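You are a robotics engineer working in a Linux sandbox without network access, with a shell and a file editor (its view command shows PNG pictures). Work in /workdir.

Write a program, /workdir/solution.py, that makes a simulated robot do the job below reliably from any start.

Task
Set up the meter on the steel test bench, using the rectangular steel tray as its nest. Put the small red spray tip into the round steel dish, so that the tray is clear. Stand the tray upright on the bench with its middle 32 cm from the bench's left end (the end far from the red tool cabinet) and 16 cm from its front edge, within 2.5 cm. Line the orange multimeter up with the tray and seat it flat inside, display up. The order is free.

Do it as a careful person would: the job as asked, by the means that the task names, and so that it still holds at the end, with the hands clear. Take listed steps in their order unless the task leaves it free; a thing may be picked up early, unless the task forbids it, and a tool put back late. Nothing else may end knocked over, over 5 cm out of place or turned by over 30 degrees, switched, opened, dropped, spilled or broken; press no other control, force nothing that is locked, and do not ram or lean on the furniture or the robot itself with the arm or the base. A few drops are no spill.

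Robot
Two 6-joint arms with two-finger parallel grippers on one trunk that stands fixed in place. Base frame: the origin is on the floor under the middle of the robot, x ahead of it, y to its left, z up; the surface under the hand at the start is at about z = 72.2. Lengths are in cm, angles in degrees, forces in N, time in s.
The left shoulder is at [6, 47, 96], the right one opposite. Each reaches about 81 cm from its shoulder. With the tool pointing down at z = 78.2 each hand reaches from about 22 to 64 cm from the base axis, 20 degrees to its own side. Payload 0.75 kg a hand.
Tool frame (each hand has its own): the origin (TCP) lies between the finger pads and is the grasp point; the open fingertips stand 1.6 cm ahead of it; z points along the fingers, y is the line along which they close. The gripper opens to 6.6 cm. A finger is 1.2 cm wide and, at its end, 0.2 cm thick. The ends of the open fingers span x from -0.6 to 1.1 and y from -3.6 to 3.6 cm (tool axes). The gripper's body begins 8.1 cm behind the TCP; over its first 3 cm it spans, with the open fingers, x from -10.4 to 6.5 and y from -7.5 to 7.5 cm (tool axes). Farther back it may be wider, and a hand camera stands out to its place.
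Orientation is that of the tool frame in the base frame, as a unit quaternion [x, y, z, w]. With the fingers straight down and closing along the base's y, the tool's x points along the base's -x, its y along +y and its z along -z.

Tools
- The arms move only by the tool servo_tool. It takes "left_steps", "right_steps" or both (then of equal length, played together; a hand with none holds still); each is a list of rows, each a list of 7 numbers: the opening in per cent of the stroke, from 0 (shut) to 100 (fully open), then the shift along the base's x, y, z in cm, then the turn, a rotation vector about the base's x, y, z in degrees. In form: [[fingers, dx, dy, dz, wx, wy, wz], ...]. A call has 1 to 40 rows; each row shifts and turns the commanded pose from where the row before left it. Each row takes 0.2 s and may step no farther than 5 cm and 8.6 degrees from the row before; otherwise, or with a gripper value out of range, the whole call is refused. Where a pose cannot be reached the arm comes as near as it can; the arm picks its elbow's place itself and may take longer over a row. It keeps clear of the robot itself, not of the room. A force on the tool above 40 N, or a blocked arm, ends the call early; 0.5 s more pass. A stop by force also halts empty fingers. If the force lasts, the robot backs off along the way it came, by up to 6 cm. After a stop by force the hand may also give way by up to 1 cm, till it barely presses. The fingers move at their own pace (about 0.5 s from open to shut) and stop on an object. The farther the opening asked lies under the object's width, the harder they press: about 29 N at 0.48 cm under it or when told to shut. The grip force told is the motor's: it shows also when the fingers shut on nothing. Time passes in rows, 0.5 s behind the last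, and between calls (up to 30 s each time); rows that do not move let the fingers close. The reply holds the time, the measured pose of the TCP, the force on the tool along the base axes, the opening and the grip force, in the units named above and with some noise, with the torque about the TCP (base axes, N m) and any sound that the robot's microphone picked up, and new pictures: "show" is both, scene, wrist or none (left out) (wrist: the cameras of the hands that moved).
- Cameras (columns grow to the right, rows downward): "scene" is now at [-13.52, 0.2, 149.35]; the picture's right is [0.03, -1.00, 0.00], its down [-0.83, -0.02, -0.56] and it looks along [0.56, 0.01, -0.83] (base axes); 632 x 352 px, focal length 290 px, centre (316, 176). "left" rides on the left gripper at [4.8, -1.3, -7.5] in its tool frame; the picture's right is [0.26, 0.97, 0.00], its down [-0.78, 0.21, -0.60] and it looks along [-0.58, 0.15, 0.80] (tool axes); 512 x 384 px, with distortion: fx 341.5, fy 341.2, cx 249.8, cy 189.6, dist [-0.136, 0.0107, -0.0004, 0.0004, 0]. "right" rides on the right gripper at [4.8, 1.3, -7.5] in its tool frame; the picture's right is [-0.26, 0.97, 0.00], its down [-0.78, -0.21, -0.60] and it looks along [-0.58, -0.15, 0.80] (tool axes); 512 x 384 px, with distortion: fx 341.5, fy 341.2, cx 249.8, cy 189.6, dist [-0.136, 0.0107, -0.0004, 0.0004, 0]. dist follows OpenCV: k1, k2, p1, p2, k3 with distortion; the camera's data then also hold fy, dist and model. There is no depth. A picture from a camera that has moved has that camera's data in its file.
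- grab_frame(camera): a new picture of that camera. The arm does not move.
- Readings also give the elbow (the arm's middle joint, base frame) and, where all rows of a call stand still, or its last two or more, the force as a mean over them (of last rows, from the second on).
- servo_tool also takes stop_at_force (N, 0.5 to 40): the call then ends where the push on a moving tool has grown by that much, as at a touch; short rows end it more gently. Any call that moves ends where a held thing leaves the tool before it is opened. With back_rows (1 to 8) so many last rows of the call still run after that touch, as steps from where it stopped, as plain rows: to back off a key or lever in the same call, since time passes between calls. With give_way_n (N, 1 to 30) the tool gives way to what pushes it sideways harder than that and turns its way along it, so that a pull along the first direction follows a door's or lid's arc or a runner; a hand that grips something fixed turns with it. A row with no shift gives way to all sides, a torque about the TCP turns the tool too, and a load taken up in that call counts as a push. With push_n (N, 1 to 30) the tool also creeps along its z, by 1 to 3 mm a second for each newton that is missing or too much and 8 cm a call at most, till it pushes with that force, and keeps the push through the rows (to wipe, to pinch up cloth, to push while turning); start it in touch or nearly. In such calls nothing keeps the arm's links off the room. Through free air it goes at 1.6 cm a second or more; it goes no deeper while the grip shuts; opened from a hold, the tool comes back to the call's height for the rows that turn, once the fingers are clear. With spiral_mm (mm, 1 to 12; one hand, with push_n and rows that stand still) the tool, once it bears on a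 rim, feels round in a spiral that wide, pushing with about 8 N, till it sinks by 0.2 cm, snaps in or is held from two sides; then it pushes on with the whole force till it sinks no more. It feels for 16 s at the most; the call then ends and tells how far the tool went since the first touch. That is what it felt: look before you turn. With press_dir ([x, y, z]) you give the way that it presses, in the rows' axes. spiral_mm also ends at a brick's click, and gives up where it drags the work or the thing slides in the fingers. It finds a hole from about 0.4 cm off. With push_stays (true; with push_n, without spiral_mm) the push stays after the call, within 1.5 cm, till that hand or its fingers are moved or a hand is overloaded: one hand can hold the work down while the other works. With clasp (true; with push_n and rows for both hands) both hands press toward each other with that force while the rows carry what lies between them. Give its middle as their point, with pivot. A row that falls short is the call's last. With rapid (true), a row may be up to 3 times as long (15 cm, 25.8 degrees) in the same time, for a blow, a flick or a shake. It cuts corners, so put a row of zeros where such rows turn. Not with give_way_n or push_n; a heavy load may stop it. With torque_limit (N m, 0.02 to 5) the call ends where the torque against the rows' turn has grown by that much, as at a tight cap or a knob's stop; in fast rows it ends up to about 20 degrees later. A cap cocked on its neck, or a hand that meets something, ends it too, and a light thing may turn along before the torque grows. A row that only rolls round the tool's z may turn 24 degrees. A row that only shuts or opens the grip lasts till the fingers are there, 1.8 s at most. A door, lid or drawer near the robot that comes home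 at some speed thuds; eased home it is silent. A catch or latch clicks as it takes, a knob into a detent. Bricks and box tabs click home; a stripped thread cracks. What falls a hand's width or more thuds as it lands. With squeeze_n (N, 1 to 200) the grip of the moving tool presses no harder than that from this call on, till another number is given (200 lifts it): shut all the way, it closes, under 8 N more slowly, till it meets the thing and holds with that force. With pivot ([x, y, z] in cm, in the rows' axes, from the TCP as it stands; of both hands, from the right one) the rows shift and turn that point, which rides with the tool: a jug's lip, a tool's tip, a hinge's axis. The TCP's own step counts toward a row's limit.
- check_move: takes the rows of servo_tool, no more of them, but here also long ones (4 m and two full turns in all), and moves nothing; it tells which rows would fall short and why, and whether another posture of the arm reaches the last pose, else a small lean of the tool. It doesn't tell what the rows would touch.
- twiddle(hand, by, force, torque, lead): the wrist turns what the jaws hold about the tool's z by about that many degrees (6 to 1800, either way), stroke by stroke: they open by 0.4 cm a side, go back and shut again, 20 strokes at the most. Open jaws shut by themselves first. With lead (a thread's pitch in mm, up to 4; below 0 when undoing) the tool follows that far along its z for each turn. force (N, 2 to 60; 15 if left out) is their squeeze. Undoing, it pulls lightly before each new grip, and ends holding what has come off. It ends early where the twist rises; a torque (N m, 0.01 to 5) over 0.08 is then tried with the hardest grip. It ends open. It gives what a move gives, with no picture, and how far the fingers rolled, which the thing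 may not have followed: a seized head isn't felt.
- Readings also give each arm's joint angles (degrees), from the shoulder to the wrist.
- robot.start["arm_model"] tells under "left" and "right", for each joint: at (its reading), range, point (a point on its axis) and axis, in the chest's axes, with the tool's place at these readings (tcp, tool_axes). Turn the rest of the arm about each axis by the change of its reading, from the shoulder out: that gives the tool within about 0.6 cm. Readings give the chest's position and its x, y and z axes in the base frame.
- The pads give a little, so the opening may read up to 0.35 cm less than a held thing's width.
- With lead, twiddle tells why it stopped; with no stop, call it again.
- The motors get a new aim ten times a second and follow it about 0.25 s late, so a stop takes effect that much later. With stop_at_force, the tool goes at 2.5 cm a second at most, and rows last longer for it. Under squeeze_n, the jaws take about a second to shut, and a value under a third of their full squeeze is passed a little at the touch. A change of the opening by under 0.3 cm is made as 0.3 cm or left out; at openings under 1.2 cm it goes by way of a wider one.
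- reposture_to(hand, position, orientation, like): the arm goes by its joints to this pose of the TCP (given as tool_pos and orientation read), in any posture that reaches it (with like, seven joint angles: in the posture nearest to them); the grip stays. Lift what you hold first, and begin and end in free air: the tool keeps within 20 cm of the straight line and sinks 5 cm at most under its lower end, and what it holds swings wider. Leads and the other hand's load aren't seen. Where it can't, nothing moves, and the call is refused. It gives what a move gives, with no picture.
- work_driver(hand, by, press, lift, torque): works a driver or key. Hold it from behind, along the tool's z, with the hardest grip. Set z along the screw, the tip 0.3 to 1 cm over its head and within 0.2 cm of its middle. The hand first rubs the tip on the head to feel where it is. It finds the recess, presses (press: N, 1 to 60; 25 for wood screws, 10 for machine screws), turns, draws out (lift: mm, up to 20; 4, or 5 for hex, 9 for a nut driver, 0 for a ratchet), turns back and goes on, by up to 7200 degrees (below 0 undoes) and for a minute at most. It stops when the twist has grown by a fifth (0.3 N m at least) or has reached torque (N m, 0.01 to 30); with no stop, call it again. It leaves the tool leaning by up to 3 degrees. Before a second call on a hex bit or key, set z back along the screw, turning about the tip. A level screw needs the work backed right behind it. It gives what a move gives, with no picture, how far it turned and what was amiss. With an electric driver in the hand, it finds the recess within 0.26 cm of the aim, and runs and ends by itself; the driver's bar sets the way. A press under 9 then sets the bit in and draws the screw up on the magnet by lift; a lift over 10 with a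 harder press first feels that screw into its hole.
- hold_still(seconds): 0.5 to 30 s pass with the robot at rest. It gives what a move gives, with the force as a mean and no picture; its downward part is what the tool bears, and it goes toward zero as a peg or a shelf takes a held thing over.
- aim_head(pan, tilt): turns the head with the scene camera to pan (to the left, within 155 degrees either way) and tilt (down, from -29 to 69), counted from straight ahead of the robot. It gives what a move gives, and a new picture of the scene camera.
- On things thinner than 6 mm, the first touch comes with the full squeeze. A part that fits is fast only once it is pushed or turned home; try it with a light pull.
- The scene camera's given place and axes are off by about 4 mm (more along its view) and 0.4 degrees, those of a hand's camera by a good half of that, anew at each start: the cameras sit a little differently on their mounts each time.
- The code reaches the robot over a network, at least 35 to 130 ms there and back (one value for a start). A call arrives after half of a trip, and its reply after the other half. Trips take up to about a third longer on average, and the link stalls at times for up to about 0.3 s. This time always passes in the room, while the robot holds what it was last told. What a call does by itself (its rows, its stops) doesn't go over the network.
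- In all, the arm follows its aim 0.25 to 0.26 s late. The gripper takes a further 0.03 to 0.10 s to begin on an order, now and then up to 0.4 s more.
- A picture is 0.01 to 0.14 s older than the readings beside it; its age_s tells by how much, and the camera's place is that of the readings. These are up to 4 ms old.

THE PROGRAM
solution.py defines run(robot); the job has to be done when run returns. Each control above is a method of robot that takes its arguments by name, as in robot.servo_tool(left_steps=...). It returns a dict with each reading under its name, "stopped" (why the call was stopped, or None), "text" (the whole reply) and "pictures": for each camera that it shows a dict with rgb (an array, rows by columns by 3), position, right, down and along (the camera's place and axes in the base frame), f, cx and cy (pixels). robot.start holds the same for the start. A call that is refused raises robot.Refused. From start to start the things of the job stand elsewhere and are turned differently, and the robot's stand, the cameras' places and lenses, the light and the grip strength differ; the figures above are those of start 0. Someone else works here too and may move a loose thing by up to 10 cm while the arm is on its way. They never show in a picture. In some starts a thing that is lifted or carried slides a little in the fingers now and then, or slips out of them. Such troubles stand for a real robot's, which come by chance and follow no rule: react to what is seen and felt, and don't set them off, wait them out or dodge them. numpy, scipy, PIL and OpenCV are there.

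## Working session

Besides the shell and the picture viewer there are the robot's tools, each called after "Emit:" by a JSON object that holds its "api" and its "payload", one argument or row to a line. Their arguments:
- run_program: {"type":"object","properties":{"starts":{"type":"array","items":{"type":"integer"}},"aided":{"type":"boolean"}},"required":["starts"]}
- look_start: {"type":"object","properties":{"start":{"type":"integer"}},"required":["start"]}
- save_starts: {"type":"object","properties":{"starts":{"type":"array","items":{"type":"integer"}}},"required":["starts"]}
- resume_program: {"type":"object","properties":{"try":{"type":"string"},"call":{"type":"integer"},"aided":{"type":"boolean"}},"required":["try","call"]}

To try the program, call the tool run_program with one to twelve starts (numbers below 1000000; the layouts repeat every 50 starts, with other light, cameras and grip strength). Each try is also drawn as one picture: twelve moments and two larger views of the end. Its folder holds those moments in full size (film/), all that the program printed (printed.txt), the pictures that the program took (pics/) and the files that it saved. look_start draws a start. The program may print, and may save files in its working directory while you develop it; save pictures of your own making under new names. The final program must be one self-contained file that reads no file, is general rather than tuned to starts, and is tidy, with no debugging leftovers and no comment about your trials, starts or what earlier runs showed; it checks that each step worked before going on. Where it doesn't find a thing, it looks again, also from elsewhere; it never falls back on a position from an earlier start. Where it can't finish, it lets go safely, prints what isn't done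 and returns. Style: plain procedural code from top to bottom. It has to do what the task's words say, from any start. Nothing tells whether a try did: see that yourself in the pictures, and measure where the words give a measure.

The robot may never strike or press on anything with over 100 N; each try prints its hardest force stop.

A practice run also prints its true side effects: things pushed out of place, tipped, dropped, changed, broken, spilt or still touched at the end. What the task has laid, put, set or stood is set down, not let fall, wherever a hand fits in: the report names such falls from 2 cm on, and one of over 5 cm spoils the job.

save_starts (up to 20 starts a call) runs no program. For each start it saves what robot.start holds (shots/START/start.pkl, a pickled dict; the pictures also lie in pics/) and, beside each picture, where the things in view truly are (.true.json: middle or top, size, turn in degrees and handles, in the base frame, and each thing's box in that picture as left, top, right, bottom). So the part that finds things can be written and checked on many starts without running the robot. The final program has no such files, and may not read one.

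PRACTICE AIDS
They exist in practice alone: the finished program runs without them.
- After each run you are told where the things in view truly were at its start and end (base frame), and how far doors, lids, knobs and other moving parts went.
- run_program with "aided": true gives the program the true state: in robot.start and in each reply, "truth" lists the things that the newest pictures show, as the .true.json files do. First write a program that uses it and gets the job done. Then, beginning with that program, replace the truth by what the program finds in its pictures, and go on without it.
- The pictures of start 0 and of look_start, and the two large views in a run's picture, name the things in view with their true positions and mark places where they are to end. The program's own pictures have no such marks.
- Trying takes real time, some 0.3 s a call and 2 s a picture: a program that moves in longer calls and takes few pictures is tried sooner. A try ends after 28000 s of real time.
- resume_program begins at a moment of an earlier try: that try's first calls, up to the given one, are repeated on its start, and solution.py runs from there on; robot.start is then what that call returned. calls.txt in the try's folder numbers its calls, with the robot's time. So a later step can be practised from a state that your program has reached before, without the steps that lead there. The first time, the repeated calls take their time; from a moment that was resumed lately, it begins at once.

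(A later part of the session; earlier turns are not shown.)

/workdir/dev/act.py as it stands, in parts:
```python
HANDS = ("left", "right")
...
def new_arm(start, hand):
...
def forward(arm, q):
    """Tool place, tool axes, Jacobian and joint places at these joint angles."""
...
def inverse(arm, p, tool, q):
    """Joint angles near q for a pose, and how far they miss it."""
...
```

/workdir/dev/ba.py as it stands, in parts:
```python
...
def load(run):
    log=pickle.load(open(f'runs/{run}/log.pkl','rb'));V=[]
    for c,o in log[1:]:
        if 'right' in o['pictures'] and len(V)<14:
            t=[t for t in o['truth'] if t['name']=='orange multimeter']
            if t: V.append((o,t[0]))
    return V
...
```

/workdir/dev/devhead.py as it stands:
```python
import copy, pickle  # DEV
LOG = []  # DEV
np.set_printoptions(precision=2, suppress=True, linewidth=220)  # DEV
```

```bash
cd /workdir; cat runs/007_start25/printed.txt | head -120; cat dev/mont.py; cat dev/t1.py; cat dev/list.py; python3 dev/list.py
```

```text
look left q 0.84 [-0.29 -0.11 -0.07  1.64 -4.56 -5.45]
look right q 0.9 [-0.09 -0.32  0.36  0.58  0.01 -1.96]
look left q 0.76 [ 0.21  0.17  0.03  0.39 -0.23 -0.05]
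look right q 0.81 [-0.19  0.05 -0.16 -0.42  0.32  0.05]
[array([-0.01, -0.26,  0.06, -0.  , -0.  ,  0.01]), array([-0.  ,  0.08,  0.01,  0.  ,  0.  ,  0.  ])]
[array([ 0.11, -0.1 ,  0.02,  0.  ,  0.  , -0.  ]), array([-0.01,  0.03,  0.04,  0.  ,  0.  , -0.  ])]
[array([-0.09,  0.03,  0.06,  0.  ,  0.  , -0.  ]), array([-0.01,  0.03,  0.04,  0.  ,  0.  , -0.  ])]
zc 2.2 gap 0.3 meter [30.4, -5.3, 75.0] 84.0 0 t 11.9
     left tip [30.92 -0.15 74.41] cmd-read [ 0.32 -0.6  -0.04] dq [ 0.47  0.59 -1.52 -1.77 -0.9   1.93] F [-7.3 10.7  6.2]
     right tip [ 29.95 -10.51  74.47] cmd-read [ 0.22  0.41 -1.02] dq [ 1.07  1.97 -0.74  6.89 -0.95 -6.3 ] F [-5.5 -8.4  5.8]
zc 2.2 gap -0.4 meter [30.4, -5.2, 75.0] 84.0 0 t 12.9
     left tip [31.13 -0.31 73.95] cmd-read [ 0.06 -1.13  0.4 ] dq [ 1.01  0.39 -1.9  -1.73 -0.76  2.59] F [-7.7 18.7  6.5]
     right tip [ 30.06 -10.4   73.95] cmd-read [ 0.18  0.98 -0.53] dq [ 1.5   1.62 -1.08  7.13 -0.65 -5.83] F [ -6.4 -14.3   5.9]
zc 2.2 gap -1.0 meter [30.4, -5.2, 75.0] 84.0 0 t 14.2
     left tip [31.43 -0.33 73.59] cmd-read [-0.31 -1.69  0.76] dq [ 1.55  0.23 -2.1  -0.35 -0.43  1.99] F [-8.4 25.5  8.4]
     right tip [ 30.17 -10.41  73.54] cmd-read [ 0.14  1.57 -0.14] dq [ 1.92  1.41 -1.57  7.09 -0.46 -5.23] F [ -8.1 -23.8   8.8]
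zc 2.2 gap -1.6 meter [30.4, -5.2, 75.0] 84.0 0 t 15.4
     left tip [31.69 -0.36 73.21] cmd-read [-0.69 -2.25  1.14] dq [ 2.17 -0.03 -2.33  0.22 -0.52  2.3 ] F [-10.1  34.   10.6]
     right tip [ 30.28 -10.41  73.22] cmd-read [0.13 2.23 0.37] dq [ 2.41  1.06 -2.16  7.17 -0.19 -4.97] F [-11.  -31.9   9.7]
lift 1 meter [30.4, -5.1, 75.0] 84.0 0 t 16.9
     left tip [31.58 -0.28 73.21] cmd-read [-0.25 -2.74  3.61] dq [ 2.17 -2.86 -1.85 -0.02 -0.44  2.25] F [ 0.3 19.  -9.1]
     right tip [ 30.16 -10.33  73.5 ] cmd-read [0.5  2.54 2.16] dq [ 2.31 -1.57 -1.52  7.42 -0.6  -5.2 ] F [  0.  -19.8 -11.8]
lift 2 meter [30.5, -4.9, 75.2] 84.0 2 t 18.5
     left tip [31.66 -0.11 73.77] cmd-read [-0.38 -2.84  4.01] dq [ 2.27 -3.33 -1.57  0.6  -0.6   1.8 ] F [  8.1  12.5 -11.8]
     right tip [ 30.34 -10.13  74.58] cmd-read [0.32 2.33 2.08] dq [ 2.31 -1.65 -1.25  7.   -0.67 -4.72] F [  2.6 -14.7 -12.8]
lift 4 meter [30.5, -4.8, 75.5] 84.0 6 t 20.6
     left tip [31.73  0.   75.44] cmd-read [-0.69 -2.64  4.05] dq [ 2.48 -3.61 -1.33  0.12 -0.46  2.61] F [ 13.8   7.1 -17.1]
     right tip [30.51 -9.98 76.88] cmd-read [0.12 2.16 1.79] dq [ 2.31 -1.26 -0.9   7.95 -1.1  -5.82] F [  6.9 -13.5  -7.9]
lift 2 meter [30.8, -5.0, 75.0] 83.0 0 t 22.0
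     left tip [32.48 -0.22 75.76] cmd-read [-1.03 -2.82  2.06] dq [ 2.97 -0.92 -2.17  1.35 -1.    2.24] F [-1.  31.5  5.4]
     right tip [ 30.68 -10.2   75.05] cmd-read [-0.36  2.01  0.39] dq [ 2.61  0.72 -1.36  7.32 -0.35 -5.1 ] F [ -1.5 -26.5   8. ]
lift 0 meter [30.8, -5.1, 75.0] 84.0 0 t 23.5
     left tip [32.08 -0.28 73.24] cmd-read [-0.97 -2.33  1.09] dq [ 2.57 -0.03 -2.14  0.17 -0.72  2.85] F [-1.9 29.3 11.4]
     right tip [ 30.44 -10.31  73.15] cmd-read [-0.13  2.11  0.28] dq [ 2.21  1.11 -1.87  6.69  0.44 -4.48] F [ -4.2 -26.7   8.7]
open meter [30.8, -5.1, 75.0] 84.0 0 t 25.7
     left tip [31.52  2.75 79.98] cmd-read [ 0.46 -0.5   1.43] dq [ 0.27 -1.57 -0.35 -0.7  -0.86  0.77] F [ 6.8 -7.9 -8.1]
     right tip [ 29.92 -12.95  80.22] cmd-read [0.41 0.26 0.08] dq [ 0.64 -0.    0.21  4.99 -1.77 -4.58] F [ 8.   6.7 -8.5]
look left q 0.81 [-0.13  0.01  0.02  0.11 -0.13  0.25]
look right q 0.84 [ 0.13 -0.02 -0.    0.23  0.01  0.12]
look left q 0.75 [ 0.   -0.31 -0.27 -0.43  0.01 -0.05]
look right q 0.82 [ 0.04  0.05 -0.04 -0.1   0.12  0.25]
[array([ 0.13, -0.24,  0.14, -0.  ,  0.  , -0.  ]), array([-0.04,  0.18,  0.03,  0.  ,  0.  ,  0.  ])]
[array([-0.02, -0.08, -0.08, -0.  , -0.  ,  0.  ]), array([-0.06,  0.03,  0.07, -0.  ,  0.  , -0.  ])]
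[array([-0.02, -0.08, -0.08, -0.  , -0.  ,  0.  ]), array([-0.06,  0.03,  0.07, -0.  ,  0.  , -0.  ])]
zc 3.0 gap 0.3 meter [30.8, -5.1, 75.0] 84.0 0 t 32.4
     left tip [31.41 -0.01 75.19] cmd-read [ 0.32 -0.54 -0.04] dq [ 0.54  0.57 -1.35 -1.46 -1.02  2.  ] F [-9.2 11.6  6.1]
     right tip [ 30.24 -10.29  75.21] cmd-read [ 0.32  0.41 -0.96] dq [ 0.94  1.87 -0.97  5.73 -1.3  -4.96] F [-7.  -7.8  5.8]
zc 3.0 gap -0.4 meter [30.8, -4.9, 75.0] 84.0 0 t 33.5
     left tip [31.55 -0.3  74.84] cmd-read [ 0.11 -0.94  0.29] dq [ 0.89  0.38 -1.61 -1.33 -0.92  2.27] F [-9.2 16.5  6.9]
     right tip [ 30.39 -10.09  74.84] cmd-read [ 0.24  0.9  -0.61] dq [ 1.36  1.64 -1.23  5.84 -1.06 -4.69] F [ -7.5 -14.6   7.2]
zc 3.0 gap -1.0 meter [30.8, -4.9, 75.0] 84.0 0 t 34.7
     left tip [31.78 -0.28 74.39] cmd-read [-0.19 -1.54  0.73] dq [ 1.54  0.12 -1.9  -1.07 -0.84  2.9 ] F [-7.4 23.   7.3]
     right tip [ 30.56 -10.09  74.37] cmd-read [ 0.14  1.47 -0.16] dq [ 1.77  1.36 -1.62  6.48 -0.63 -4.79] F [ -8.  -20.7   7. ]
zc 3.0 gap -1.6 meter [30.9, -4.8, 75.0] 84.0 0 t 36.0
     left tip [32.09 -0.27 74.01] cmd-read [-0.56 -2.15  1.14] dq [ 2.07  0.02 -2.21  0.15 -0.61  2.45] F [-7.3 27.8  8.6]
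     right tip [ 30.69 -10.03  74.  ] cmd-read [0.03 2.08 0.3 ] dq [ 2.26  1.   -1.93  6.68 -0.43 -4.46] F [ -8.8 -30.1  10.7]
lift 1 meter [30.9, -4.8, 75.0] 84.0 0 t 37.5
     left tip [32.04 -0.19 74.09] cmd-read [-0.25 -2.61  3.51] dq [ 2.07 -2.84 -1.78  0.18 -0.53  2.06] F [-0.4 19.4 -9.9]
     right tip [30.53 -9.92 74.44] cmd-read [0.51 2.34 2.03] dq [ 2.05 -1.35 -1.44  7.2  -0.54 -5.06] F [  0.6 -17.6 -11.9]
lift 2 meter [30.9, -4.7, 75.0] 84.0 0 t 39.1
     left tip [32.23 -0.16 74.93] cmd-read [-0.45 -2.63  3.67] dq [ 2.17 -2.98 -1.65  0.54 -0.25  2.17] F [ 10.8  11.1 -13.2]
     right tip [30.63 -9.89 75.14] cmd-read [0.4  2.29 2.33] dq [ 2.05 -1.9  -1.22  6.41 -0.57 -4.31] F [  3.  -14.7 -13.5]
lift 4 meter [30.8, -5.2, 75.0] 84.0 0 t 40.9
     left tip [31.16 -1.72 78.57] cmd-read [ 0.51 -1.01  1.99] dq [ 0.47 -1.49 -1.26 -0.93 -0.52  1.09] F [-1.   0.6 -7.9]
     right tip [30.42 -8.4  78.81] cmd-read [0.59 0.82 0.72] dq [ 0.65 -0.22 -0.59  5.08 -1.31 -4.92] F [-0.1 -0.7 -7.5]
lift 2 meter [30.9, -5.1, 75.0] 85.0 0 t 42.2
     left tip [31.33 -1.96 77.67] cmd-read [ 0.08 -0.3  -0.73] dq [ 0.47  1.15 -0.9  -0.79 -1.04  0.83] F [-3.4  8.6 12.1]
     right tip [30.58 -8.17 77.76] cmd-read [ 0.21  0.22 -1.46] dq [ 0.63  2.57 -0.73  5.93 -1.35 -5.98] F [ -9.2 -13.5  18.4]
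STOP stopped in row 4 (right hand): the force on the tool passed its limit at 40 N (the readings are from after the stop); the commanded pose is now the measured one
lift 0 meter [31.2, -5.0, 75.0] 85.0 0 t 43.5
     left tip [31.71 -2.14 77.71] cmd-read [0. 0. 0.] dq [ 0.   -0.01 -0.05 -0.12  0.02  0.12] F [1.3 0.3 0.7]
     right tip [31.03 -7.94 77.81] cmd-read [0. 0. 0.] dq [-0.07  0.11 -0.1  -0.1   0.04  0.02] F [-1.   0.7  0.4]
open meter [30.8, -8.3, 75.0] 90.0 0 t 46.2
     left tip [32.27  2.31 81.22] cmd-read [0.08 0.04 0.99] dq [-0.24 -1.3   0.42  0.38  0.29 -0.55] F [ 5.7 -7.8 -8.6]
     right tip [ 30.74 -12.55  80.57] cmd-read [ 0.1  -0.02  0.56] dq [-0.29 -0.85  0.16 -0.05  0.39 -0.05] F [  6.4   8.2 -10.3]
look left q 0.84 [ 0.04  0.08  0.01  0.14  0.03 -0.28]
look right q 0.87 [-0.02 -0.02  0.04  0.15 -0.05 -0.28]
look left q 0.75 [ 0.09  0.14  0.05  0.32 -0.16 -0.13]
look right q 0.8 [-0.01  0.06 -0.03 -0.11  0.06 -0.1 ]
[array([ 0.11, -0.23,  0.08,  0.  ,  0.  ,  0.  ]), array([ 0.02,  0.15,  0.04,  0.  , -0.  ,  0.  ])]
[array([-0.04, -0.09,  0.02,  0.  ,  0.  , -0.  ]), array([ 0.01, -0.02,  0.02, -0.  , -0.  ,  0.  ])]
[array([-0.04, -0.09,  0.02,  0.  ,  0.  , -0.  ]), array([ 0.01, -0.02,  0.02, -0.  , -0.  ,  0.  ])]
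zc 3.7 gap 0.3 meter [30.8, -8.3, 75.0] 90.0 0 t 53.1
     left tip [30.84 -3.08 75.89] cmd-read [-0.   -0.21 -0.4 ] dq [ 0.01  0.84 -0.65  0.75  0.18 -0.55] F [-6.6 11.3  6.2]
     right tip [ 30.91 -13.62  75.9 ] cmd-read [ 0.08  0.13 -0.48] dq [ 0.13  1.   -0.54  0.69 -0.15 -1.04] F [-6.4 -7.8  5.3]
zc 3.7 gap -0.4 meter [30.8, -8.2, 75.0] 90.0 0 t 54.1
     left tip [30.91 -3.4  75.42] cmd-read [-0.15 -0.58  0.05] dq [ 0.22  0.57 -0.96  0.88  0.42 -0.21] F [-8.6 17.9  6.7]
     right tip [ 31.03 -13.35  75.58] cmd-read [-0.04  0.55 -0.18] dq [ 0.59  0.79 -0.72  0.98  0.11 -0.81] F [ -7.8 -14.4   6.1]
zc 3.7 gap -1.0 meter [30.8, -8.2, 75.0] 90.0 0 t 55.4
     left tip [31.14 -3.46 74.85] cmd-read [-0.38 -1.11  0.6 ] dq [ 0.75  0.22 -1.27  1.04  0.49  0.4 ] F [-11.6  26.8   8.5]
     right tip [ 31.17 -13.37  75.16] cmd-read [-0.17  1.16  0.22] dq [ 1.29  0.44 -1.1   1.45  0.35 -0.44] F [ -8.2 -22.5   6.7]
zc 3.7 gap -1.6 meter [30.8, -8.2, 75.0] 90.0 0 t 56.6
     left tip [31.45 -3.42 74.29] cmd-read [-0.67 -1.73  1.14] dq [ 1.27 -0.02 -1.6   2.3   0.49 -0.19] F [-11.5  34.9   8.6]
     right tip [ 31.54 -13.36  75.13] cmd-read [-0.4   1.9   0.72] dq [ 2.07  0.06 -1.48  1.57  0.73  0.57] F [ -5.4 -28.5  10.3]
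lift 1 meter [30.8, -8.1, 75.2] 90.0 2 t 58.3
     left tip [31.29 -3.32 74.35] cmd-read [-0.24 -2.22  3.63] dq [ 1.28 -2.83 -1.15  2.34  0.16 -0.42] F [  3.6  13.1 -10. ]
     right tip [ 31.35 -13.19  75.61] cmd-read [-0.04  1.95  1.96] dq [ 1.77 -1.78 -1.18  1.4   0.88  0.42] F [  1.4 -20.7 -10.2]
lift 2 meter [30.8, -8.0, 75.4] 90.0 5 t 59.9
     left tip [31.38 -3.28 75.  ] cmd-read [-0.33 -2.23  3.98] dq [ 1.38 -3.33 -0.94  2.65  0.09 -0.62] F [  2.9  14.8 -13.1]
     right tip [ 31.35 -13.08  76.64] cmd-read [-0.05  1.84  1.94] dq [ 1.67 -1.76 -0.94  2.05  0.76 -0.44] F [  0.5 -20.2  -9.8]
lift 4 meter [30.7, -8.9, 75.0] 90.0 0 t 62.0
     left tip [30.87 -5.08 79.22] cmd-read [ 0.14 -0.47  1.81] dq [-0.02 -1.75 -0.11  0.55  0.24 -0.27] F [ 2.8 -2.6 -6.9]
     right tip [ 30.97 -11.6   79.71] cmd-read [0.29 0.37 0.91] dq [ 0.07 -1.03 -0.26  0.46  0.11 -0.61] F [ 1.9  1.8 -7.7]
lift 2 meter [30.7, -8.9, 75.0] 90.0 0 t 63.2
     left tip [30.78 -5.15 77.88] cmd-read [-0.13  0.36 -0.84] dq [-0.08  0.65  0.62  1.31 -0.49 -0.97] F [ 3.2 -2.   5. ]
     right tip [ 30.89 -11.54  78.02] cmd-read [ 0.01 -0.11 -0.67] dq [ 0.07  1.02 -0.15  0.94 -0.33 -1.11] F [-2.5 -1.7  4.9]
STOP stopped in row 4 (right hand): the force on the tool passed its limit at 41 N (the readings are from after the stop); the commanded pose is now the measured one
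lift 0 meter [30.8, -8.9, 75.0] 90.0 0 t 64.7
     left tip [30.98 -5.47 77.69] cmd-read [0. 0. 0.] dq [ 0.   -0.01  0.01 -0.07 -0.    0.03] F [ 1.8 -3.3  0. ]
     right tip [ 31.23 -11.11  77.85] cmd-read [0. 0. 0.] dq [-0.01  0.04 -0.15 -0.34  0.    0.26] F [-2.5 -1.5  0.2]
open meter [30.4, -13.2, 75.0] 92.0 0 t 67.4
     left tip [30.85 -1.07 81.55] cmd-read [0.03 0.01 0.99] dq [-0.01 -1.37  0.53  0.02 -0.16  0.56] F [  7.3 -11.3  -9.6]
     right tip [ 30.9  -16.95  81.75] cmd-read [0.04 0.07 0.5 ] dq [ 0.04 -0.72 -0.12 -0.93  0.26  1.9 ] F [ 8.4  7.6 -9.2]
import sys,cv2,numpy as np
# mont.py out cols scale files...
out,cols,sc=sys.argv[1],int(sys.argv[2]),float(sys.argv[3])
ims=[]
for f in sys.argv[4:]:
    im=cv2.imread(f)
    if im is None: continue
    im=cv2.resize(im,None,fx=sc,fy=sc,interpolation=cv2.INTER_AREA if sc<1 else cv2.INTER_CUBIC)
    cv2.putText(im,'/'.join(f.split('/')[-3:])[-34:],(3,12),0,0.4,(0,255,255),1); ims.append(im)
H=max(i.shape[0] for i in ims);W=max(i.shape[1] for i in ims)
ims=[cv2.copyMakeBorder(i,0,H-i.shape[0],0,W-i.shape[1],0) for i in ims]
while len(ims)%cols: ims.append(np.zeros_like(ims[0]))
cv2.imwrite(out,np.vstack([np.hstack(ims[i:i+cols]) for i in range(0,len(ims),cols)]))
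import sys,time; sys.path.insert(0,'dev')
from see import *
import pickle
from kin import IDX,Arm
np.set_printoptions(precision=2,suppress=True,linewidth=200)
def draw(pic,P,col=(0,255,0),im=None):
    im=pic['rgb'][...,::-1].copy() if im is None else im
    for u in project(pic,P): cv2.circle(im,tuple(np.round(u).astype(int).tolist()),1,col,-1)
    return im
def sheet(ims,f,cols=5,sc=.6):
    ims=[cv2.resize(i,None,fx=sc,fy=sc,interpolation=cv2.INTER_AREA) for i in ims]
    while len(ims)%cols: ims.append(np.zeros_like(ims[0]))
    cv2.imwrite(f,np.vstack([np.hstack(ims[i:i+cols]) for i in range(0,len(ims),cols)]))
if __name__=='__main__':
  DATA={}
  for run in ['006_start7','006_start10','006_start24','005_start1','005_start16']:
    log=pickle.load(open(f'runs/{run}/log.pkl','rb'));ims=[]
    for c,o in log[1:]:
      for h in('left','right'):
        t=[t for t in o['truth'] if t['name']=='orange multimeter']
        if h not in o['pictures'] or not t or (run[:3]=='005' and (h=='left' or len(ims)>=14)): continue
        t=t[0];pic=dict(o['pictures'][h]);pic['free']=np.ones(pic['rgb'].shape[:2],np.float32)
        g=np.array([*t['centre'][:2],72.2,t['yaw'],0,0]);tcp=np.array(o[h+'_tool_pos']);t0=time.time()
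        v,q=fit_meter(pic,g,[1.5,1.5,1,4,3,3],tcp)
        # true hand: rotation and shift
        dR=Rot.from_euler('z',g[3]-v[3],degrees=True)*Rot.from_rotvec([*v[4:],0],degrees=True).inv()
        dp=g[:3]+Rot.from_euler('z',g[3]-v[3],degrees=True).apply(tcp-v[:3])-tcp
        print(run,h,'q%.2f'%q,'rot',dR.as_rotvec(degrees=True),'dp',dp,np.array(o[h+'_joint angles'])[IDX],'%.2fs'%(time.time()-t0))
        if q>.6: DATA.setdefault((run,h),[log[0][1]['arm_model'][h]]).append((np.array(o[h+'_joint angles'])[IDX],dR.as_rotvec(degrees=True),dp))
        ims.append(draw(pic,place(np.vstack([outline(PLATE[0],-PLATE[1],PLATE[1],PLATE[2],.7)[0],outline(*DISPLAY,PLATE[2],.7)[0]]),v,tcp)))
    sheet(ims,f'viz/{run}.png',6,.5)
  pickle.dump(DATA,open('dev/cal.pkl','wb'))
import json,pickle,sys,numpy as np,glob,cv2
for i in range(int(sys.argv[1]),int(sys.argv[2])):
    T={}
    for c in ['scene','left','right']:
        for t in json.load(open(f'shots/{i}/pics/000_{c}.true.json'))['things']: T.setdefault(t['name'],t)
    s=pickle.load(open(f'shots/{i}/start.pkl','rb'))
    print('==',i,s['left_tool_pos'],s['right_tool_pos'],s['head pan, tilt'],s['chest position'],s['pictures']['scene']['position'],s['pictures']['scene']['f'])
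    for n,t in sorted(T.items()):
        print('    ',n,t.get('centre',t.get('top')),t.get('size',t),t.get('yaw'),t.get('tilt',''))Traceback (most recent call last):
  File "/workdir/dev/list.py", line 2, in <module>
    for i in range(int(sys.argv[1]),int(sys.argv[2])):
                       ~~~~~~~~^^^
IndexError: list index out of range
```

View /workdir/start0/pics/000_scene.png

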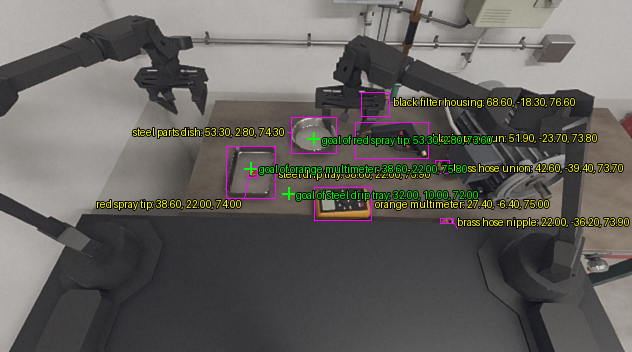

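View /workdir/runs/007_start25/film.png

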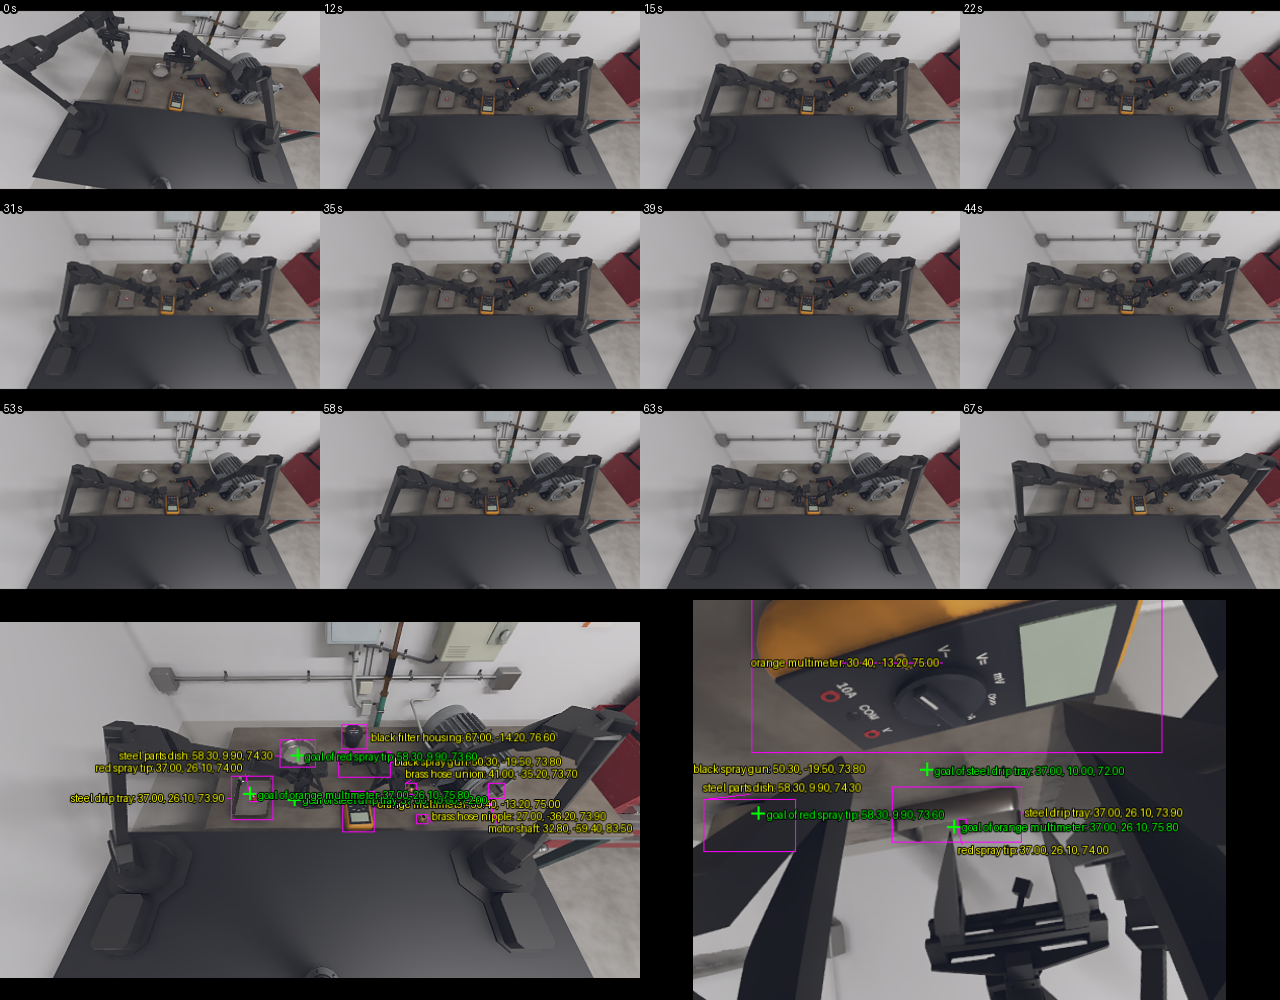

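```bash
cd /workdir; cat dev/fitk.py | head -50; cat > dev/k2.py <<'E'
import sys,pickle; sys.path.insert(0,'dev')
exec(open('dev/see.py').read()); exec(open('dev/devhead.py').read()); exec(open('dev/act.py').read())
log=pickle.load(open('runs/007_start25/log.pkl','rb'))
start=log[0]['reply']
for h in HANDS:
    arm=new_arm(start,h); D=[];T=[];Q=[]
    for e in log[1:]:
        r=e['reply'];a=e['arms'][h]
        q=a['q']; p,R,J,_=forward(arm,q)
        rp=np.array(r[h+'_tool_pos']);rR=Rot.from_quat(r[h+'_orientation']).as_matrix()
        qr,_=inverse(arm,rp,rR,q); qc,_=inverse(arm,*a['command'],q)
        W=np.r_[np.array(r[h+'_force'])/100,r[h+'_torque']]
        D.append(np.degrees(qc-qr));T.append(J.T@W);Q.append(np.degrees(q))
    D=np.array(D);T=np.array(T);Q=np.array(Q)
    for i in range(len(D)): print(h,i,Q[i],D[i],T[i])
    for j in range(6):
        c=np.polyfit(D[:,j],T[:,j],1); print(h,j,'Nm/deg',c,'res',np.std(T[:,j]-np.polyval(c,D[:,j])))
E
python3 dev/k2.py | awk 'NR<=24 || /Nm/'
```

```text
import sys; sys.path.insert(0,'dev')
from kin import *
from scipy.optimize import least_squares
np.set_printoptions(precision=2,suppress=True,linewidth=200)
for run in ['005_start1','005_start16']:
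  log=pickle.load(open(f'runs/{run}/log.pkl','rb'))
  for h in ['left','right']:
    arm=Arm(log[0][1]['arm_model'][h]); E=[];Js=[];W=[]
    for c,o in log[52:124]:
        q=np.radians(np.array(o[h+'_joint angles'])[IDX])
        qc,e=arm.ik(*c[h],q); J=arm.fk(q)[2].copy(); J[:3]/=100
        E.append(q-qc);Js.append(J);W.append(np.r_[o[h+'_mean force'],o[h+'_torque']])
    E=np.array(E);Js=np.array(Js);W=np.array(W);E-=E.mean(0);W-=W.mean(0)
    def res(z):
        tau=E*z[:6];lam=np.r_[[0]*3,[z[6]**2]*3]
        w=np.linalg.solve(Js@Js.transpose(0,2,1)+np.diag(lam),(Js@tau[...,None]))[...,0]
        return ((w-W)*np.r_[1,1,1,15,15,15]).ravel()
    s=least_squares(res,[60,200,200,10,30,10,1]);print(run,h,s.x,s.fun.reshape(-1,6).std(0))
left 0 [26.3  1.6 85.9 -0.1 93.  26.3] [ 0.    0.   -0.02 -0.    0.02 -0.  ] [ 0.08 -0.35 -0.57  0.13 -0.05 -0.04]
left 1 [ 50.6  19.4  99.1  19.4  50.  -56.3] [ 0.55  0.69 -1.18 -0.98 -0.62  0.82] [ 0.63  1.43  5.25 -0.53  3.19 -0.05]
left 2 [ 50.6  19.4  99.1  19.4  50.  -56.3] [ 0.55  0.69 -1.18 -0.98 -0.62  0.82] [ 0.63  1.43  5.25 -0.53  3.19 -0.05]
left 3 [ 50.6  19.4  99.1  19.4  50.  -56.3] [ 0.55  0.69 -1.18 -0.98 -0.62  0.82] [ 0.63  1.43  5.25 -0.53  3.19 -0.05]
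left 4 [  44.3   26.7  111.2   67.6   33.3 -100.8] [ 0.2   0.54 -0.27 -0.73 -0.97  0.82] [ 0.07 -3.07 -2.83  0.6   0.26 -0.06]
left 5 [  44.3   26.7  111.2   67.6   33.3 -100.8] [ 0.2   0.54 -0.27 -0.73 -0.97  0.82] [ 0.07 -3.07 -2.83  0.6   0.26 -0.06]
left 6 [  44.3   26.7  111.2   67.6   33.3 -100.8] [ 0.2   0.54 -0.27 -0.73 -0.97  0.82] [ 0.07 -3.07 -2.83  0.6   0.26 -0.06]
left 7 [  48.8   38.1  103.2   73.9   29.6 -104.1] [ 0.68  0.56 -1.2  -0.6  -1.41  1.09] [ 0.76 -0.95  3.14 -0.67  1.74 -0.08]
left 8 [  49.6   40.6  102.1   77.6   28.4 -107.3] [ 0.6   0.68 -1.68 -1.81 -1.19  2.16] [ 0.53 -1.04  2.87 -0.64  1.49 -0.09]
left 9 [  49.6   40.8  101.5   76.3   28.4 -105.9] [ 0.59  0.53 -1.46 -1.66 -0.94  2.05] [ 0.61 -0.82  3.27 -0.54  1.35  0.05]
left 10 [  50.4   41.3  100.3   75.3   28.3 -104. ] [ 0.56  0.56 -1.49 -1.77 -1.01  2.05] [ 0.73 -0.55  3.36 -0.52  1.68  0.06]
left 11 [  50.5   42.1   99.3   74.    28.  -102.7] [ 1.04  0.33 -1.83 -1.44 -0.78  2.36] [-1.11  0.71  5.84 -1.16  1.57  0.  ]
left 12 [  50.5   42.8   98.3   71.5   27.7 -100.4] [ 1.57  0.22 -2.05 -0.2  -0.5   1.84] [-2.42  1.09  7.66 -1.7   1.85 -0.12]
left 13 [ 50.4  43.6  97.3  69.8  27.9 -99. ] [ 2.22  0.01 -2.32  0.16 -0.49  2.38] [-4.36  1.57  9.97 -2.27  1.47 -0.08]
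left 14 [ 50.4  43.5  97.   67.9  28.3 -96.6] [ 2.18 -2.86 -1.86  0.15 -0.51  2.14] [-5.22  7.83  8.11 -2.07 -0.87 -0.11]
left 15 [ 50.3  42.6  97.   65.2  29.  -93.8] [ 2.37 -3.4  -1.53  0.73 -0.68  1.78] [-6.84  7.2   5.09 -2.01 -2.19 -0.31]
left 16 [ 50.1  40.2  97.5  61.6  30.1 -90. ] [ 2.51 -3.67 -1.19  0.21 -0.58  2.55] [-8.25  8.35  3.61 -1.65 -3.21 -0.03]
left 17 [ 49.6  40.2  97.5  64.4  29.1 -94.2] [ 2.97 -0.94 -2.03  1.4  -1.16  2.16] [-7.24  2.32  8.31 -2.75  0.89 -0.49]
left 18 [ 50.   43.6  97.1  69.8  27.8 -99.5] [ 2.58 -0.06 -2.11  0.24 -0.74  2.81] [-6.21 -0.55  6.46 -2.23  0.66 -0.53]
left 19 [ 47.2  31.3 105.1  64.6  32.7 -94.6] [ 0.36 -1.58 -0.36 -0.74 -0.98  0.81] [-1.06  2.37 -1.65  0.2  -1.86  0.01]
left 20 [ 48.9  20.9  96.5  22.9  51.5 -53.4] [ 0.73 -1.53 -0.85 -1.68 -0.28  1.59] [-0.18  4.17  3.14 -0.47  0.21  0.06]
left 21 [ 48.9  20.9  96.5  22.9  51.5 -53.4] [ 0.73 -1.53 -0.85 -1.68 -0.28  1.59] [-0.18  4.17  3.14 -0.47  0.21  0.06]
left 22 [ 48.9  20.9  96.5  22.9  51.5 -53.4] [ 0.73 -1.53 -0.85 -1.68 -0.28  1.59] [-0.18  4.17  3.14 -0.47  0.21  0.06]
left 23 [ 44.   26.3 110.6  65.8  33.8 -99.3] [ 0.2   0.55 -0.15 -0.35 -1.07  0.59] [-0.05 -2.74 -2.49  0.52  0.21 -0.04]
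left 0 Nm/deg [-2.61  0.66] res 1.2060477542558257
left 1 Nm/deg [-2.    0.62] res 1.6272549403691228
left 2 Nm/deg [-3.35  0.12] res 2.344404489675965
left 3 Nm/deg [-0.16 -0.68] res 0.8825400289385127
left 4 Nm/deg [-0.24  0.42] res 1.3671444563824393
left 5 Nm/deg [-0.03 -0.04] res 0.11981174395694981
right 0 Nm/deg [-1.84  0.48] res 1.19587952460773
right 1 Nm/deg [-1.5  1.9] res 1.825448879722417
right 2 Nm/deg [-4.38  0.58] res 1.6421020097840948
right 3 Nm/deg [-0.06 -0.26] res 0.6604536091450287
right 4 Nm/deg [-0.18 -0.76] res 1.2359838617557601
right 5 Nm/deg [ 0.   -0.04] res 0.08802762267210482
```

```bash
cd /workdir; python3 dev/fitk.py; cat > dev/k3.py <<'E'
import sys,pickle; sys.path.insert(0,'dev')
exec(open('dev/see.py').read()); exec(open('dev/devhead.py').read()); exec(open('dev/act.py').read())
from scipy.optimize import least_squares
log=pickle.load(open('runs/007_start25/log.pkl','rb'))
start=log[0]['reply']
stop=[i for i,e in enumerate(log) if e['reply'].get('stopped')]
print(stop)
for h in HANDS:
    arm=new_arm(start,h)
    E=[];Js=[];W=[];Q=[]
    for e in log[stop[0]+1:stop[1]]:
        r=e['reply'];a=e['arms'][h]
        q=a['q']; p,R,J,_=forward(arm,q)
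        rp=np.array(r[h+'_tool_pos']);rR=Rot.from_quat(r[h+'_orientation']).as_matrix()
        qr,_=inverse(arm,rp,rR,q); qc,_=inverse(arm,*a['command'],q)
        J=J.copy();J[:3]/=100
        E.append(qr-qc);Js.append(J);W.append(np.r_[r[h+'_force'],r[h+'_torque']]);Q.append(np.degrees(q))
    E=np.array(E);Js=np.array(Js);W=np.array(W)
    def res(z):
        tau=E*z[:6];lam=np.r_[[0]*3,[z[6]**2]*3]
        w=np.linalg.solve(Js@Js.transpose(0,2,1)+np.diag(lam),(Js@tau[...,None]))[...,0]
        return ((w-W)*np.r_[1,1,1,15,15,15]).ravel()
    s=least_squares(res,[60,200,200,10,30,10,1]);print(h,s.x,s.fun.reshape(-1,6).std(0))
    for e,w,q,J in zip(E,W,Q,Js): print(q,np.degrees(e),w,J.T@w)
E
python3 dev/k3.py
```

```text
005_start1 left [253.84 112.29 462.03 375.95 342.34 195.34   2.69] [2.78 1.82 2.82 1.42 2.98 1.47]
005_start1 right [200.16 112.6  490.98 158.03 290.96  70.66   2.19] [3.42 2.6  2.85 1.67 2.11 1.04]
005_start16 left [201.83 110.76 398.67 143.1  364.1   77.64   2.  ] [3.12 1.73 2.54 1.3  2.73 1.39]
005_start16 right [145.99 120.29 539.2  201.13 430.99 112.38   2.61] [2.61 1.94 2.55 1.52 1.65 0.83]
[37, 55]
left [106.86 112.49 288.4  359.66 375.02  38.48  11.26] [3.34 3.88 1.98 2.17 2.99 2.83]
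[ 47.3  29.7 104.9  62.5  31.4 -91.5] [ 0.24  1.34 -0.47 -0.47 -0.32  0.58] [ 5.7  -7.8  -8.6  -0.05 -0.3   0.31] [-0.64  2.79 -1.15  0.19 -1.64  0.05]
[ 53.9  23.1  92.1  17.8  49.9 -39.9] [-0.09  1.8  -0.49 -0.13  0.32 -0.27] [-0.9   1.8  -8.5  -0.27 -0.16  0.08] [-0.15  4.05  3.08 -0.39  0.44  0.01]
[ 53.9  23.1  92.1  17.8  49.9 -39.9] [-0.09  1.8  -0.49 -0.13  0.32 -0.27] [-0.9   1.8  -8.5  -0.27 -0.16  0.08] [-0.15  4.05  3.08 -0.39  0.44  0.01]
[ 53.9  23.1  92.1  17.8  49.9 -39.9] [-0.09  1.8  -0.49 -0.13  0.32 -0.27] [-0.9   1.8  -8.5  -0.27 -0.16  0.08] [-0.15  4.05  3.08 -0.39  0.44  0.01]
[ 49.7  26.7 109.6  66.5  26.6 -89.9] [ 0.28 -0.75 -0.82 -1.65  0.36  1.62] [ 2.2  -2.    4.1  -0.01  0.28 -0.33] [-0.1  -2.23 -2.17  0.31  0.09 -0.07]
[ 49.7  26.7 109.6  66.5  26.6 -89.9] [ 0.28 -0.75 -0.82 -1.65  0.36  1.62] [ 2.2  -2.    4.1  -0.01  0.28 -0.33] [-0.1  -2.23 -2.17  0.31  0.09 -0.07]
[ 49.7  26.7 109.6  66.5  26.6 -89.9] [ 0.28 -0.75 -0.82 -1.65  0.36  1.62] [ 2.2  -2.    4.1  -0.01  0.28 -0.33] [-0.1  -2.23 -2.17  0.31  0.09 -0.07]
[ 53.2  37.1 100.9  70.6  24.  -91.6] [-0.05 -0.81  0.58 -0.52  0.19  0.15] [-6.   10.6   6.5  -0.04  0.24 -0.35] [ 0.46 -1.25  2.69 -0.51  1.47 -0.12]
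[ 53.5  39.9  99.   72.7  23.5 -93.3] [-0.13 -0.83  0.7   0.03  0.12 -0.38] [-6.   10.4   7.4  -0.04  0.26 -0.31] [ 0.48 -1.62  2.43 -0.43  1.45 -0.07]
[ 54.2  40.7  97.2  69.6  23.4 -89.6] [-0.04 -0.86  0.69 -0.48 -0.23  0.29] [-6.6  11.3   6.2  -0.07  0.14 -0.04] [ 0.32 -0.9   3.05 -0.37  1.34  0.06]
[ 54.5  41.7  95.9  67.6  23.4 -87.5] [-0.29 -0.55  0.93 -0.82 -0.44  0.15] [-8.6  17.9   6.7  -0.03  0.31 -0.21] [-0.21  0.26  5.5  -0.8   1.93  0.03]
[ 54.4  42.7  94.8  65.8  23.4 -86. ] [-0.81 -0.16  1.24 -1.08 -0.35 -0.5 ] [-11.6   26.8    8.5    0.11  -0.04  -0.01] [-1.31  1.05  8.29 -1.38  2.11 -0.03]
[ 54.3  43.6  93.7  62.9  23.5 -83.3] [-1.33  0.09  1.61 -2.12 -0.43 -0.04] [-11.5   34.9    8.6    0.15  -0.02  -0.02] [-3.57  2.5  10.82 -1.9   2.26 -0.03]
[ 54.3  43.5  93.4  60.5  24.4 -80.5] [-1.3   2.85  1.17 -2.35 -0.17  0.49] [  3.6   13.1  -10.     0.31  -0.02  -0.3 ] [-4.89  7.47  6.48 -1.72 -0.45 -0.25]
[ 54.2  42.7  93.3  57.9  25.1 -77.8] [-1.39  3.34  0.87 -2.66 -0.02  0.61] [  2.9   14.8  -13.1    0.13  -0.07   0.03] [-5.33  9.29  7.9  -1.75 -0.36 -0.02]
[ 55.6  38.6  92.5  55.6  26.4 -73.3] [-0.03  1.75  0.08 -0.58 -0.29  0.37] [ 2.8  -2.6  -6.9   0.06  0.09 -0.14] [-0.61  3.4   1.05 -0.31 -0.33 -0.05]
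[ 55.6  40.3  92.5  59.2  25.4 -77.4] [ 0.08 -0.61 -0.68 -1.43  0.48  1.08] [ 3.2  -2.    5.    0.05  0.27 -0.31] [-0.79 -3.2  -2.66  0.31 -0.31 -0.07]
right [149.35 115.59 270.   123.15 276.34  59.49   3.41] [1.58 2.37 2.04 2.75 3.51 2.82]
[  42.5   18.9  128.6   86.1   23.9 -123.3] [ 0.32  0.86 -0.2   0.2  -0.45 -0.16] [  6.4    8.2  -10.3   -0.16  -0.26  -0.31] [-0.43  2.63 -1.66  0.36 -1.29  0.07]
[ 38.6   3.6 123.2  22.2  42.5 -67.9] [0.25 1.04 0.15 0.03 0.06 0.15] [ 0.5  -0.4  -8.8   0.21 -0.28 -0.13] [-0.36  2.82  2.09 -0.36 -0.18  0.03]
[ 38.6   3.6 123.2  22.2  42.5 -67.9] [0.25 1.04 0.15 0.03 0.06 0.15] [ 0.5  -0.4  -8.8   0.21 -0.28 -0.13] [-0.36  2.82  2.09 -0.36 -0.18  0.03]
[ 38.6   3.6 123.2  22.2  42.5 -67.9] [0.25 1.04 0.15 0.03 0.06 0.15] [ 0.5  -0.4  -8.8   0.21 -0.28 -0.13] [-0.36  2.82  2.09 -0.36 -0.18  0.03]
[  30.4   14.7  134.2   75.6   33.9 -127.7] [ 0.51 -1.05 -0.41 -0.63 -0.17  1.42] [ 1.7   1.8   5.1  -0.28 -0.26 -0.13] [-0.14 -2.2  -2.17  0.44 -0.13 -0.06]
[  30.4   14.7  134.2   75.6   33.9 -127.7] [ 0.51 -1.05 -0.41 -0.63 -0.17  1.42] [ 1.7   1.8   5.1  -0.28 -0.26 -0.13] [-0.14 -2.2  -2.17  0.44 -0.13 -0.06]
[  30.4   14.7  134.2   75.6   33.9 -127.7] [ 0.51 -1.05 -0.41 -0.63 -0.17  1.42] [ 1.7   1.8   5.1  -0.28 -0.26 -0.13] [-0.14 -2.2  -2.17  0.44 -0.13 -0.06]
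[  36.8   24.8  128.8   87.8   30.3 -135.7] [ 0.03 -1.03  0.51 -0.81  0.17  1.34] [-6.   -7.2   6.6   0.2   0.18  0.2 ] [ 0.28 -0.91  2.53 -0.6   0.99 -0.05]
[  37.7   27.9  127.6   92.1   29.9 -139.7] [ 0.07 -0.95  0.44 -0.8   0.19  1.45] [-7.1  -5.8   6.9   0.21  0.18  0.18] [ 0.99 -0.94  2.57 -0.59  1.25 -0.03]
[  38.5   28.3  126.7   92.1   29.5 -139. ] [-0.16 -0.99  0.49 -0.84  0.16  1.16] [-6.4  -7.8   5.3   0.27  0.17  0.12] [ 0.24 -0.25  3.11 -0.63  0.81  0.01]
[  39.    28.9  125.9   91.6   28.8 -138. ] [-0.64 -0.72  0.66 -1.16 -0.03  0.93] [ -7.8  -14.4    6.1    0.21   0.22   0.2 ] [-0.87  0.53  5.27 -1.1   0.36 -0.02]
[  39.1   29.6  125.4   90.9   28.2 -137.3] [-1.32 -0.4   1.03 -1.4  -0.23  0.44] [ -8.2  -22.5    6.7    0.18   0.2    0.18] [-2.83  1.44  7.54 -1.52 -0.5  -0.02]
[  39.1   29.7  124.9   90.5   27.6 -137.2] [-2.07 -0.07  1.5  -1.4  -0.75 -0.7 ] [ -5.4  -28.5   10.3   -0.05   0.22   0.6 ] [-4.94  0.44  7.63 -1.93 -1.25 -0.35]
[  39.4   28.8  124.8   87.6   27.6 -133.6] [-1.7   1.81  1.13 -1.19 -0.89 -0.51] [  1.4  -20.7  -10.2   -0.06   0.15   0.23] [-5.5   6.64  7.45 -1.67 -3.07 -0.09]
[  39.5   27.   124.7   83.8   27.8 -129.2] [-1.63  1.83  0.89 -2.04 -0.74  0.4 ] [  0.5  -20.2   -9.8   -0.31  -0.13  -0.02] [-5.33  6.38  7.52 -1.74 -3.03 -0.06]
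[  41.1   22.8  124.1   79.    28.9 -121.8] [-0.09  1.07  0.27 -0.09 -0.07  0.16] [ 1.9   1.8  -7.7  -0.17 -0.2  -0.07] [-0.27  2.75  0.77 -0.27 -0.93 -0.07]
[  41.1   25.8  124.1   84.9   28.6 -128.5] [-0.01 -1.02  0.08 -1.02  0.36  1.13] [-2.5  -1.7   4.9   0.13  0.22  0.2 ] [ 0.64 -1.44  0.19 -0.06  0.93 -0.02]
```

```bash
cd /workdir; cat > dev/k4.py <<'E'
import sys,pickle; sys.path.insert(0,'dev')
exec(open('dev/see.py').read()); exec(open('dev/devhead.py').read()); exec(open('dev/act.py').read())
log=pickle.load(open('runs/007_start25/log.pkl','rb'))
start=log[0]['reply']
K=np.array([150,115,280.])
for h in HANDS:
    arm=new_arm(start,h); print(np.degrees(arm['range']).T)
    qp=None
    for e in log[44:55]:
        r=e['reply'];a=e['arms'][h]
        q=a['q']; p,R,J,pts=forward(arm,q)
        rp=np.array(r[h+'_tool_pos']);rR=Rot.from_quat(r[h+'_orientation']).as_matrix()
        qr,_=inverse(arm,rp,rR,q); qc,_=inverse(arm,*a['command'],q)
        tip=p+R@[-.35,0,1.7]
        Jt=np.cross(J[3:].T,tip-pts).T/100
        d=qr-qc
        mv=np.zeros(6) if qp is None else np.degrees(q-qp); qp=q
        fr=np.radians([0.05,(1.75 if h=='left' else 1.1) if mv[1]<0 else -0.85 if h=='left' else -1.0, 0.65 if h=='left' else 0.48])
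        F=np.linalg.solve(Jt[:,:3].T,K*(d[:3]-fr))
        print(h,'mv',mv,'dq',np.degrees(d),'F',F,'wrist tau',Jt[:,3:].T@F,'read',r[h+'_force'])
E
python3 dev/k4.py
```

```text
[[-175. -104.    2. -175. -105. -175.]
 [ 175.   70.  178.  175.  126.  175.]]
left mv [0. 0. 0. 0. 0. 0.] dq [ 0.28 -0.75 -0.82 -1.65  0.36  1.62] F [ 11.75 -22.63  -7.33] wrist tau [ 1.37 -2.17  0.04] read [2.2, -2.0, 4.1]
left mv [ 3.5 10.4 -8.7  4.1 -2.6 -1.7] dq [-0.05 -0.81  0.58 -0.52  0.19  0.15] F [ 1.06 -0.94 -0.61] wrist tau [ 0.05 -0.22  0.  ] read [-6.0, 10.6, 6.5]
left mv [ 0.3  2.8 -1.9  2.1 -0.5 -1.7] dq [-0.13 -0.83  0.7   0.03  0.12 -0.38] F [0.29 1.28 0.24] wrist tau [-0.06 -0.1   0.  ] read [-6.0, 10.4, 7.4]
left mv [ 0.7  0.8 -1.8 -3.1 -0.1  3.7] dq [-0.04 -0.86  0.69 -0.48 -0.23  0.29] F [0.01 0.85 0.28] wrist tau [-0.04 -0.01  0.  ] read [-6.6, 11.3, 6.2]
left mv [ 0.3  1.  -1.3 -2.   0.   2.1] dq [-0.29 -0.55  0.93 -0.82 -0.44  0.15] F [-0.39  4.24  0.25] wrist tau [-0.27  0.03 -0.  ] read [-8.6, 17.9, 6.7]
left mv [-0.1  1.  -1.1 -1.8  0.   1.5] dq [-0.81 -0.16  1.24 -1.08 -0.35 -0.5 ] F [-0.31  9.24  0.41] wrist tau [-0.59 -0.02  0.  ] read [-11.6, 26.8, 8.5]
left mv [-0.1  0.9 -1.1 -2.9  0.1  2.7] dq [-1.33  0.09  1.61 -2.12 -0.43 -0.04] F [-1.08 15.68  1.74] wrist tau [-0.97  0.21  0.  ] read [-11.5, 34.9, 8.6]
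left mv [ 0.  -0.1 -0.3 -2.4  0.9  2.8] dq [-1.3   2.85  1.17 -2.35 -0.17  0.49] F [ 2.88  7.93 -2.12] wrist tau [-0.67 -0.57  0.01] read [3.6, 13.1, -10.0]
left mv [-0.1 -0.8 -0.1 -2.6  0.7  2.7] dq [-1.39  3.34  0.87 -2.66 -0.02  0.61] F [ 6.69  1.57 -6.68] wrist tau [-0.51 -1.38  0.03] read [2.9, 14.8, -13.1]
left mv [ 1.4 -4.1 -0.8 -2.3  1.3  4.5] dq [-0.03  1.75  0.08 -0.58 -0.29  0.37] F [ 5.03 -9.36 -3.05] wrist tau [ 0.43 -1.28  0.02] read [2.8, -2.6, -6.9]
left mv [ 0.   1.7  0.   3.6 -1.  -4.1] dq [ 0.08 -0.61 -0.68 -1.43  0.48  1.08] F [ 11.34 -23.18  -8.81] wrist tau [ 1.05 -2.74  0.04] read [3.2, -2.0, 5.0]
[[-175. -104.    2. -175. -105. -175.]
 [ 175.   70.  178.  175.  126.  175.]]
right mv [0. 0. 0. 0. 0. 0.] dq [ 0.51 -1.05 -0.41 -0.63 -0.17  1.42] F [ 7.33 13.25 -5.18] wrist tau [ 1.23 -0.41  0.03] read [1.7, 1.8, 5.1]
right mv [ 6.4 10.1 -5.4 12.2 -3.6 -8. ] dq [ 0.03 -1.03  0.51 -0.81  0.17  1.34] F [-0.22 -0.48  0.36] wrist tau [-0.03  0.01 -0.  ] read [-6.0, -7.2, 6.6]
right mv [ 0.9  3.1 -1.2  4.3 -0.4 -4. ] dq [ 0.07 -0.95  0.44 -0.8   0.19  1.45] F [ 0.39  0.72 -0.63] wrist tau [ 0.04 -0.03  0.  ] read [-7.1, -5.8, 6.9]
right mv [ 0.8  0.4 -0.9  0.  -0.4  0.7] dq [-0.16 -0.99  0.49 -0.84  0.16  1.16] F [ 0.74 -1.15  0.04] wrist tau [-0.   -0.25  0.  ] read [-6.4, -7.8, 5.3]
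right mv [ 0.5  0.6 -0.8 -0.5 -0.7  1. ] dq [-0.64 -0.72  0.66 -1.16 -0.03  0.93] F [ 1.68 -4.88 -0.48] wrist tau [-0.17 -0.89  0.01] read [-7.8, -14.4, 6.1]
right mv [ 0.1  0.7 -0.5 -0.7 -0.6  0.7] dq [-1.32 -0.4   1.03 -1.4  -0.23  0.44] F [  1.71 -11.86   0.23] wrist tau [-0.53 -1.67  0.01] read [-8.2, -22.5, 6.7]
right mv [ 0.   0.1 -0.5 -0.4 -0.6  0.1] dq [-2.07 -0.07  1.5  -1.4  -0.75 -0.7 ] F [  0.95 -20.36   1.64] wrist tau [-0.99 -2.46  0.  ] read [-5.4, -28.5, 10.3]
right mv [ 0.3 -0.9 -0.1 -2.9  0.   3.6] dq [-1.7   1.81  1.13 -1.19 -0.89 -0.51] F [  2.57 -14.6    0.17] wrist tau [-0.68 -2.06  0.01] read [1.4, -20.7, -10.2]
right mv [ 0.1 -1.8 -0.1 -3.8  0.2  4.4] dq [-1.63  1.83  0.89 -2.04 -0.74  0.4 ] F [  4.53 -11.19  -1.82] wrist tau [-0.51 -2.09  0.02] read [0.5, -20.2, -9.8]
right mv [ 1.6 -4.2 -0.6 -4.8  1.1  7.4] dq [-0.09  1.07  0.27 -0.09 -0.07  0.16] F [ 2.41  1.95 -1.07] wrist tau [ 0.21 -0.37  0.01] read [1.9, 1.8, -7.7]
right mv [ 0.   3.   0.   5.9 -0.3 -6.7] dq [-0.01 -1.02  0.08 -1.02  0.36  1.13] F [ 3.75  4.73 -2.45] wrist tau [ 0.42 -0.4   0.01] read [-2.5, -1.7, 4.9]
```

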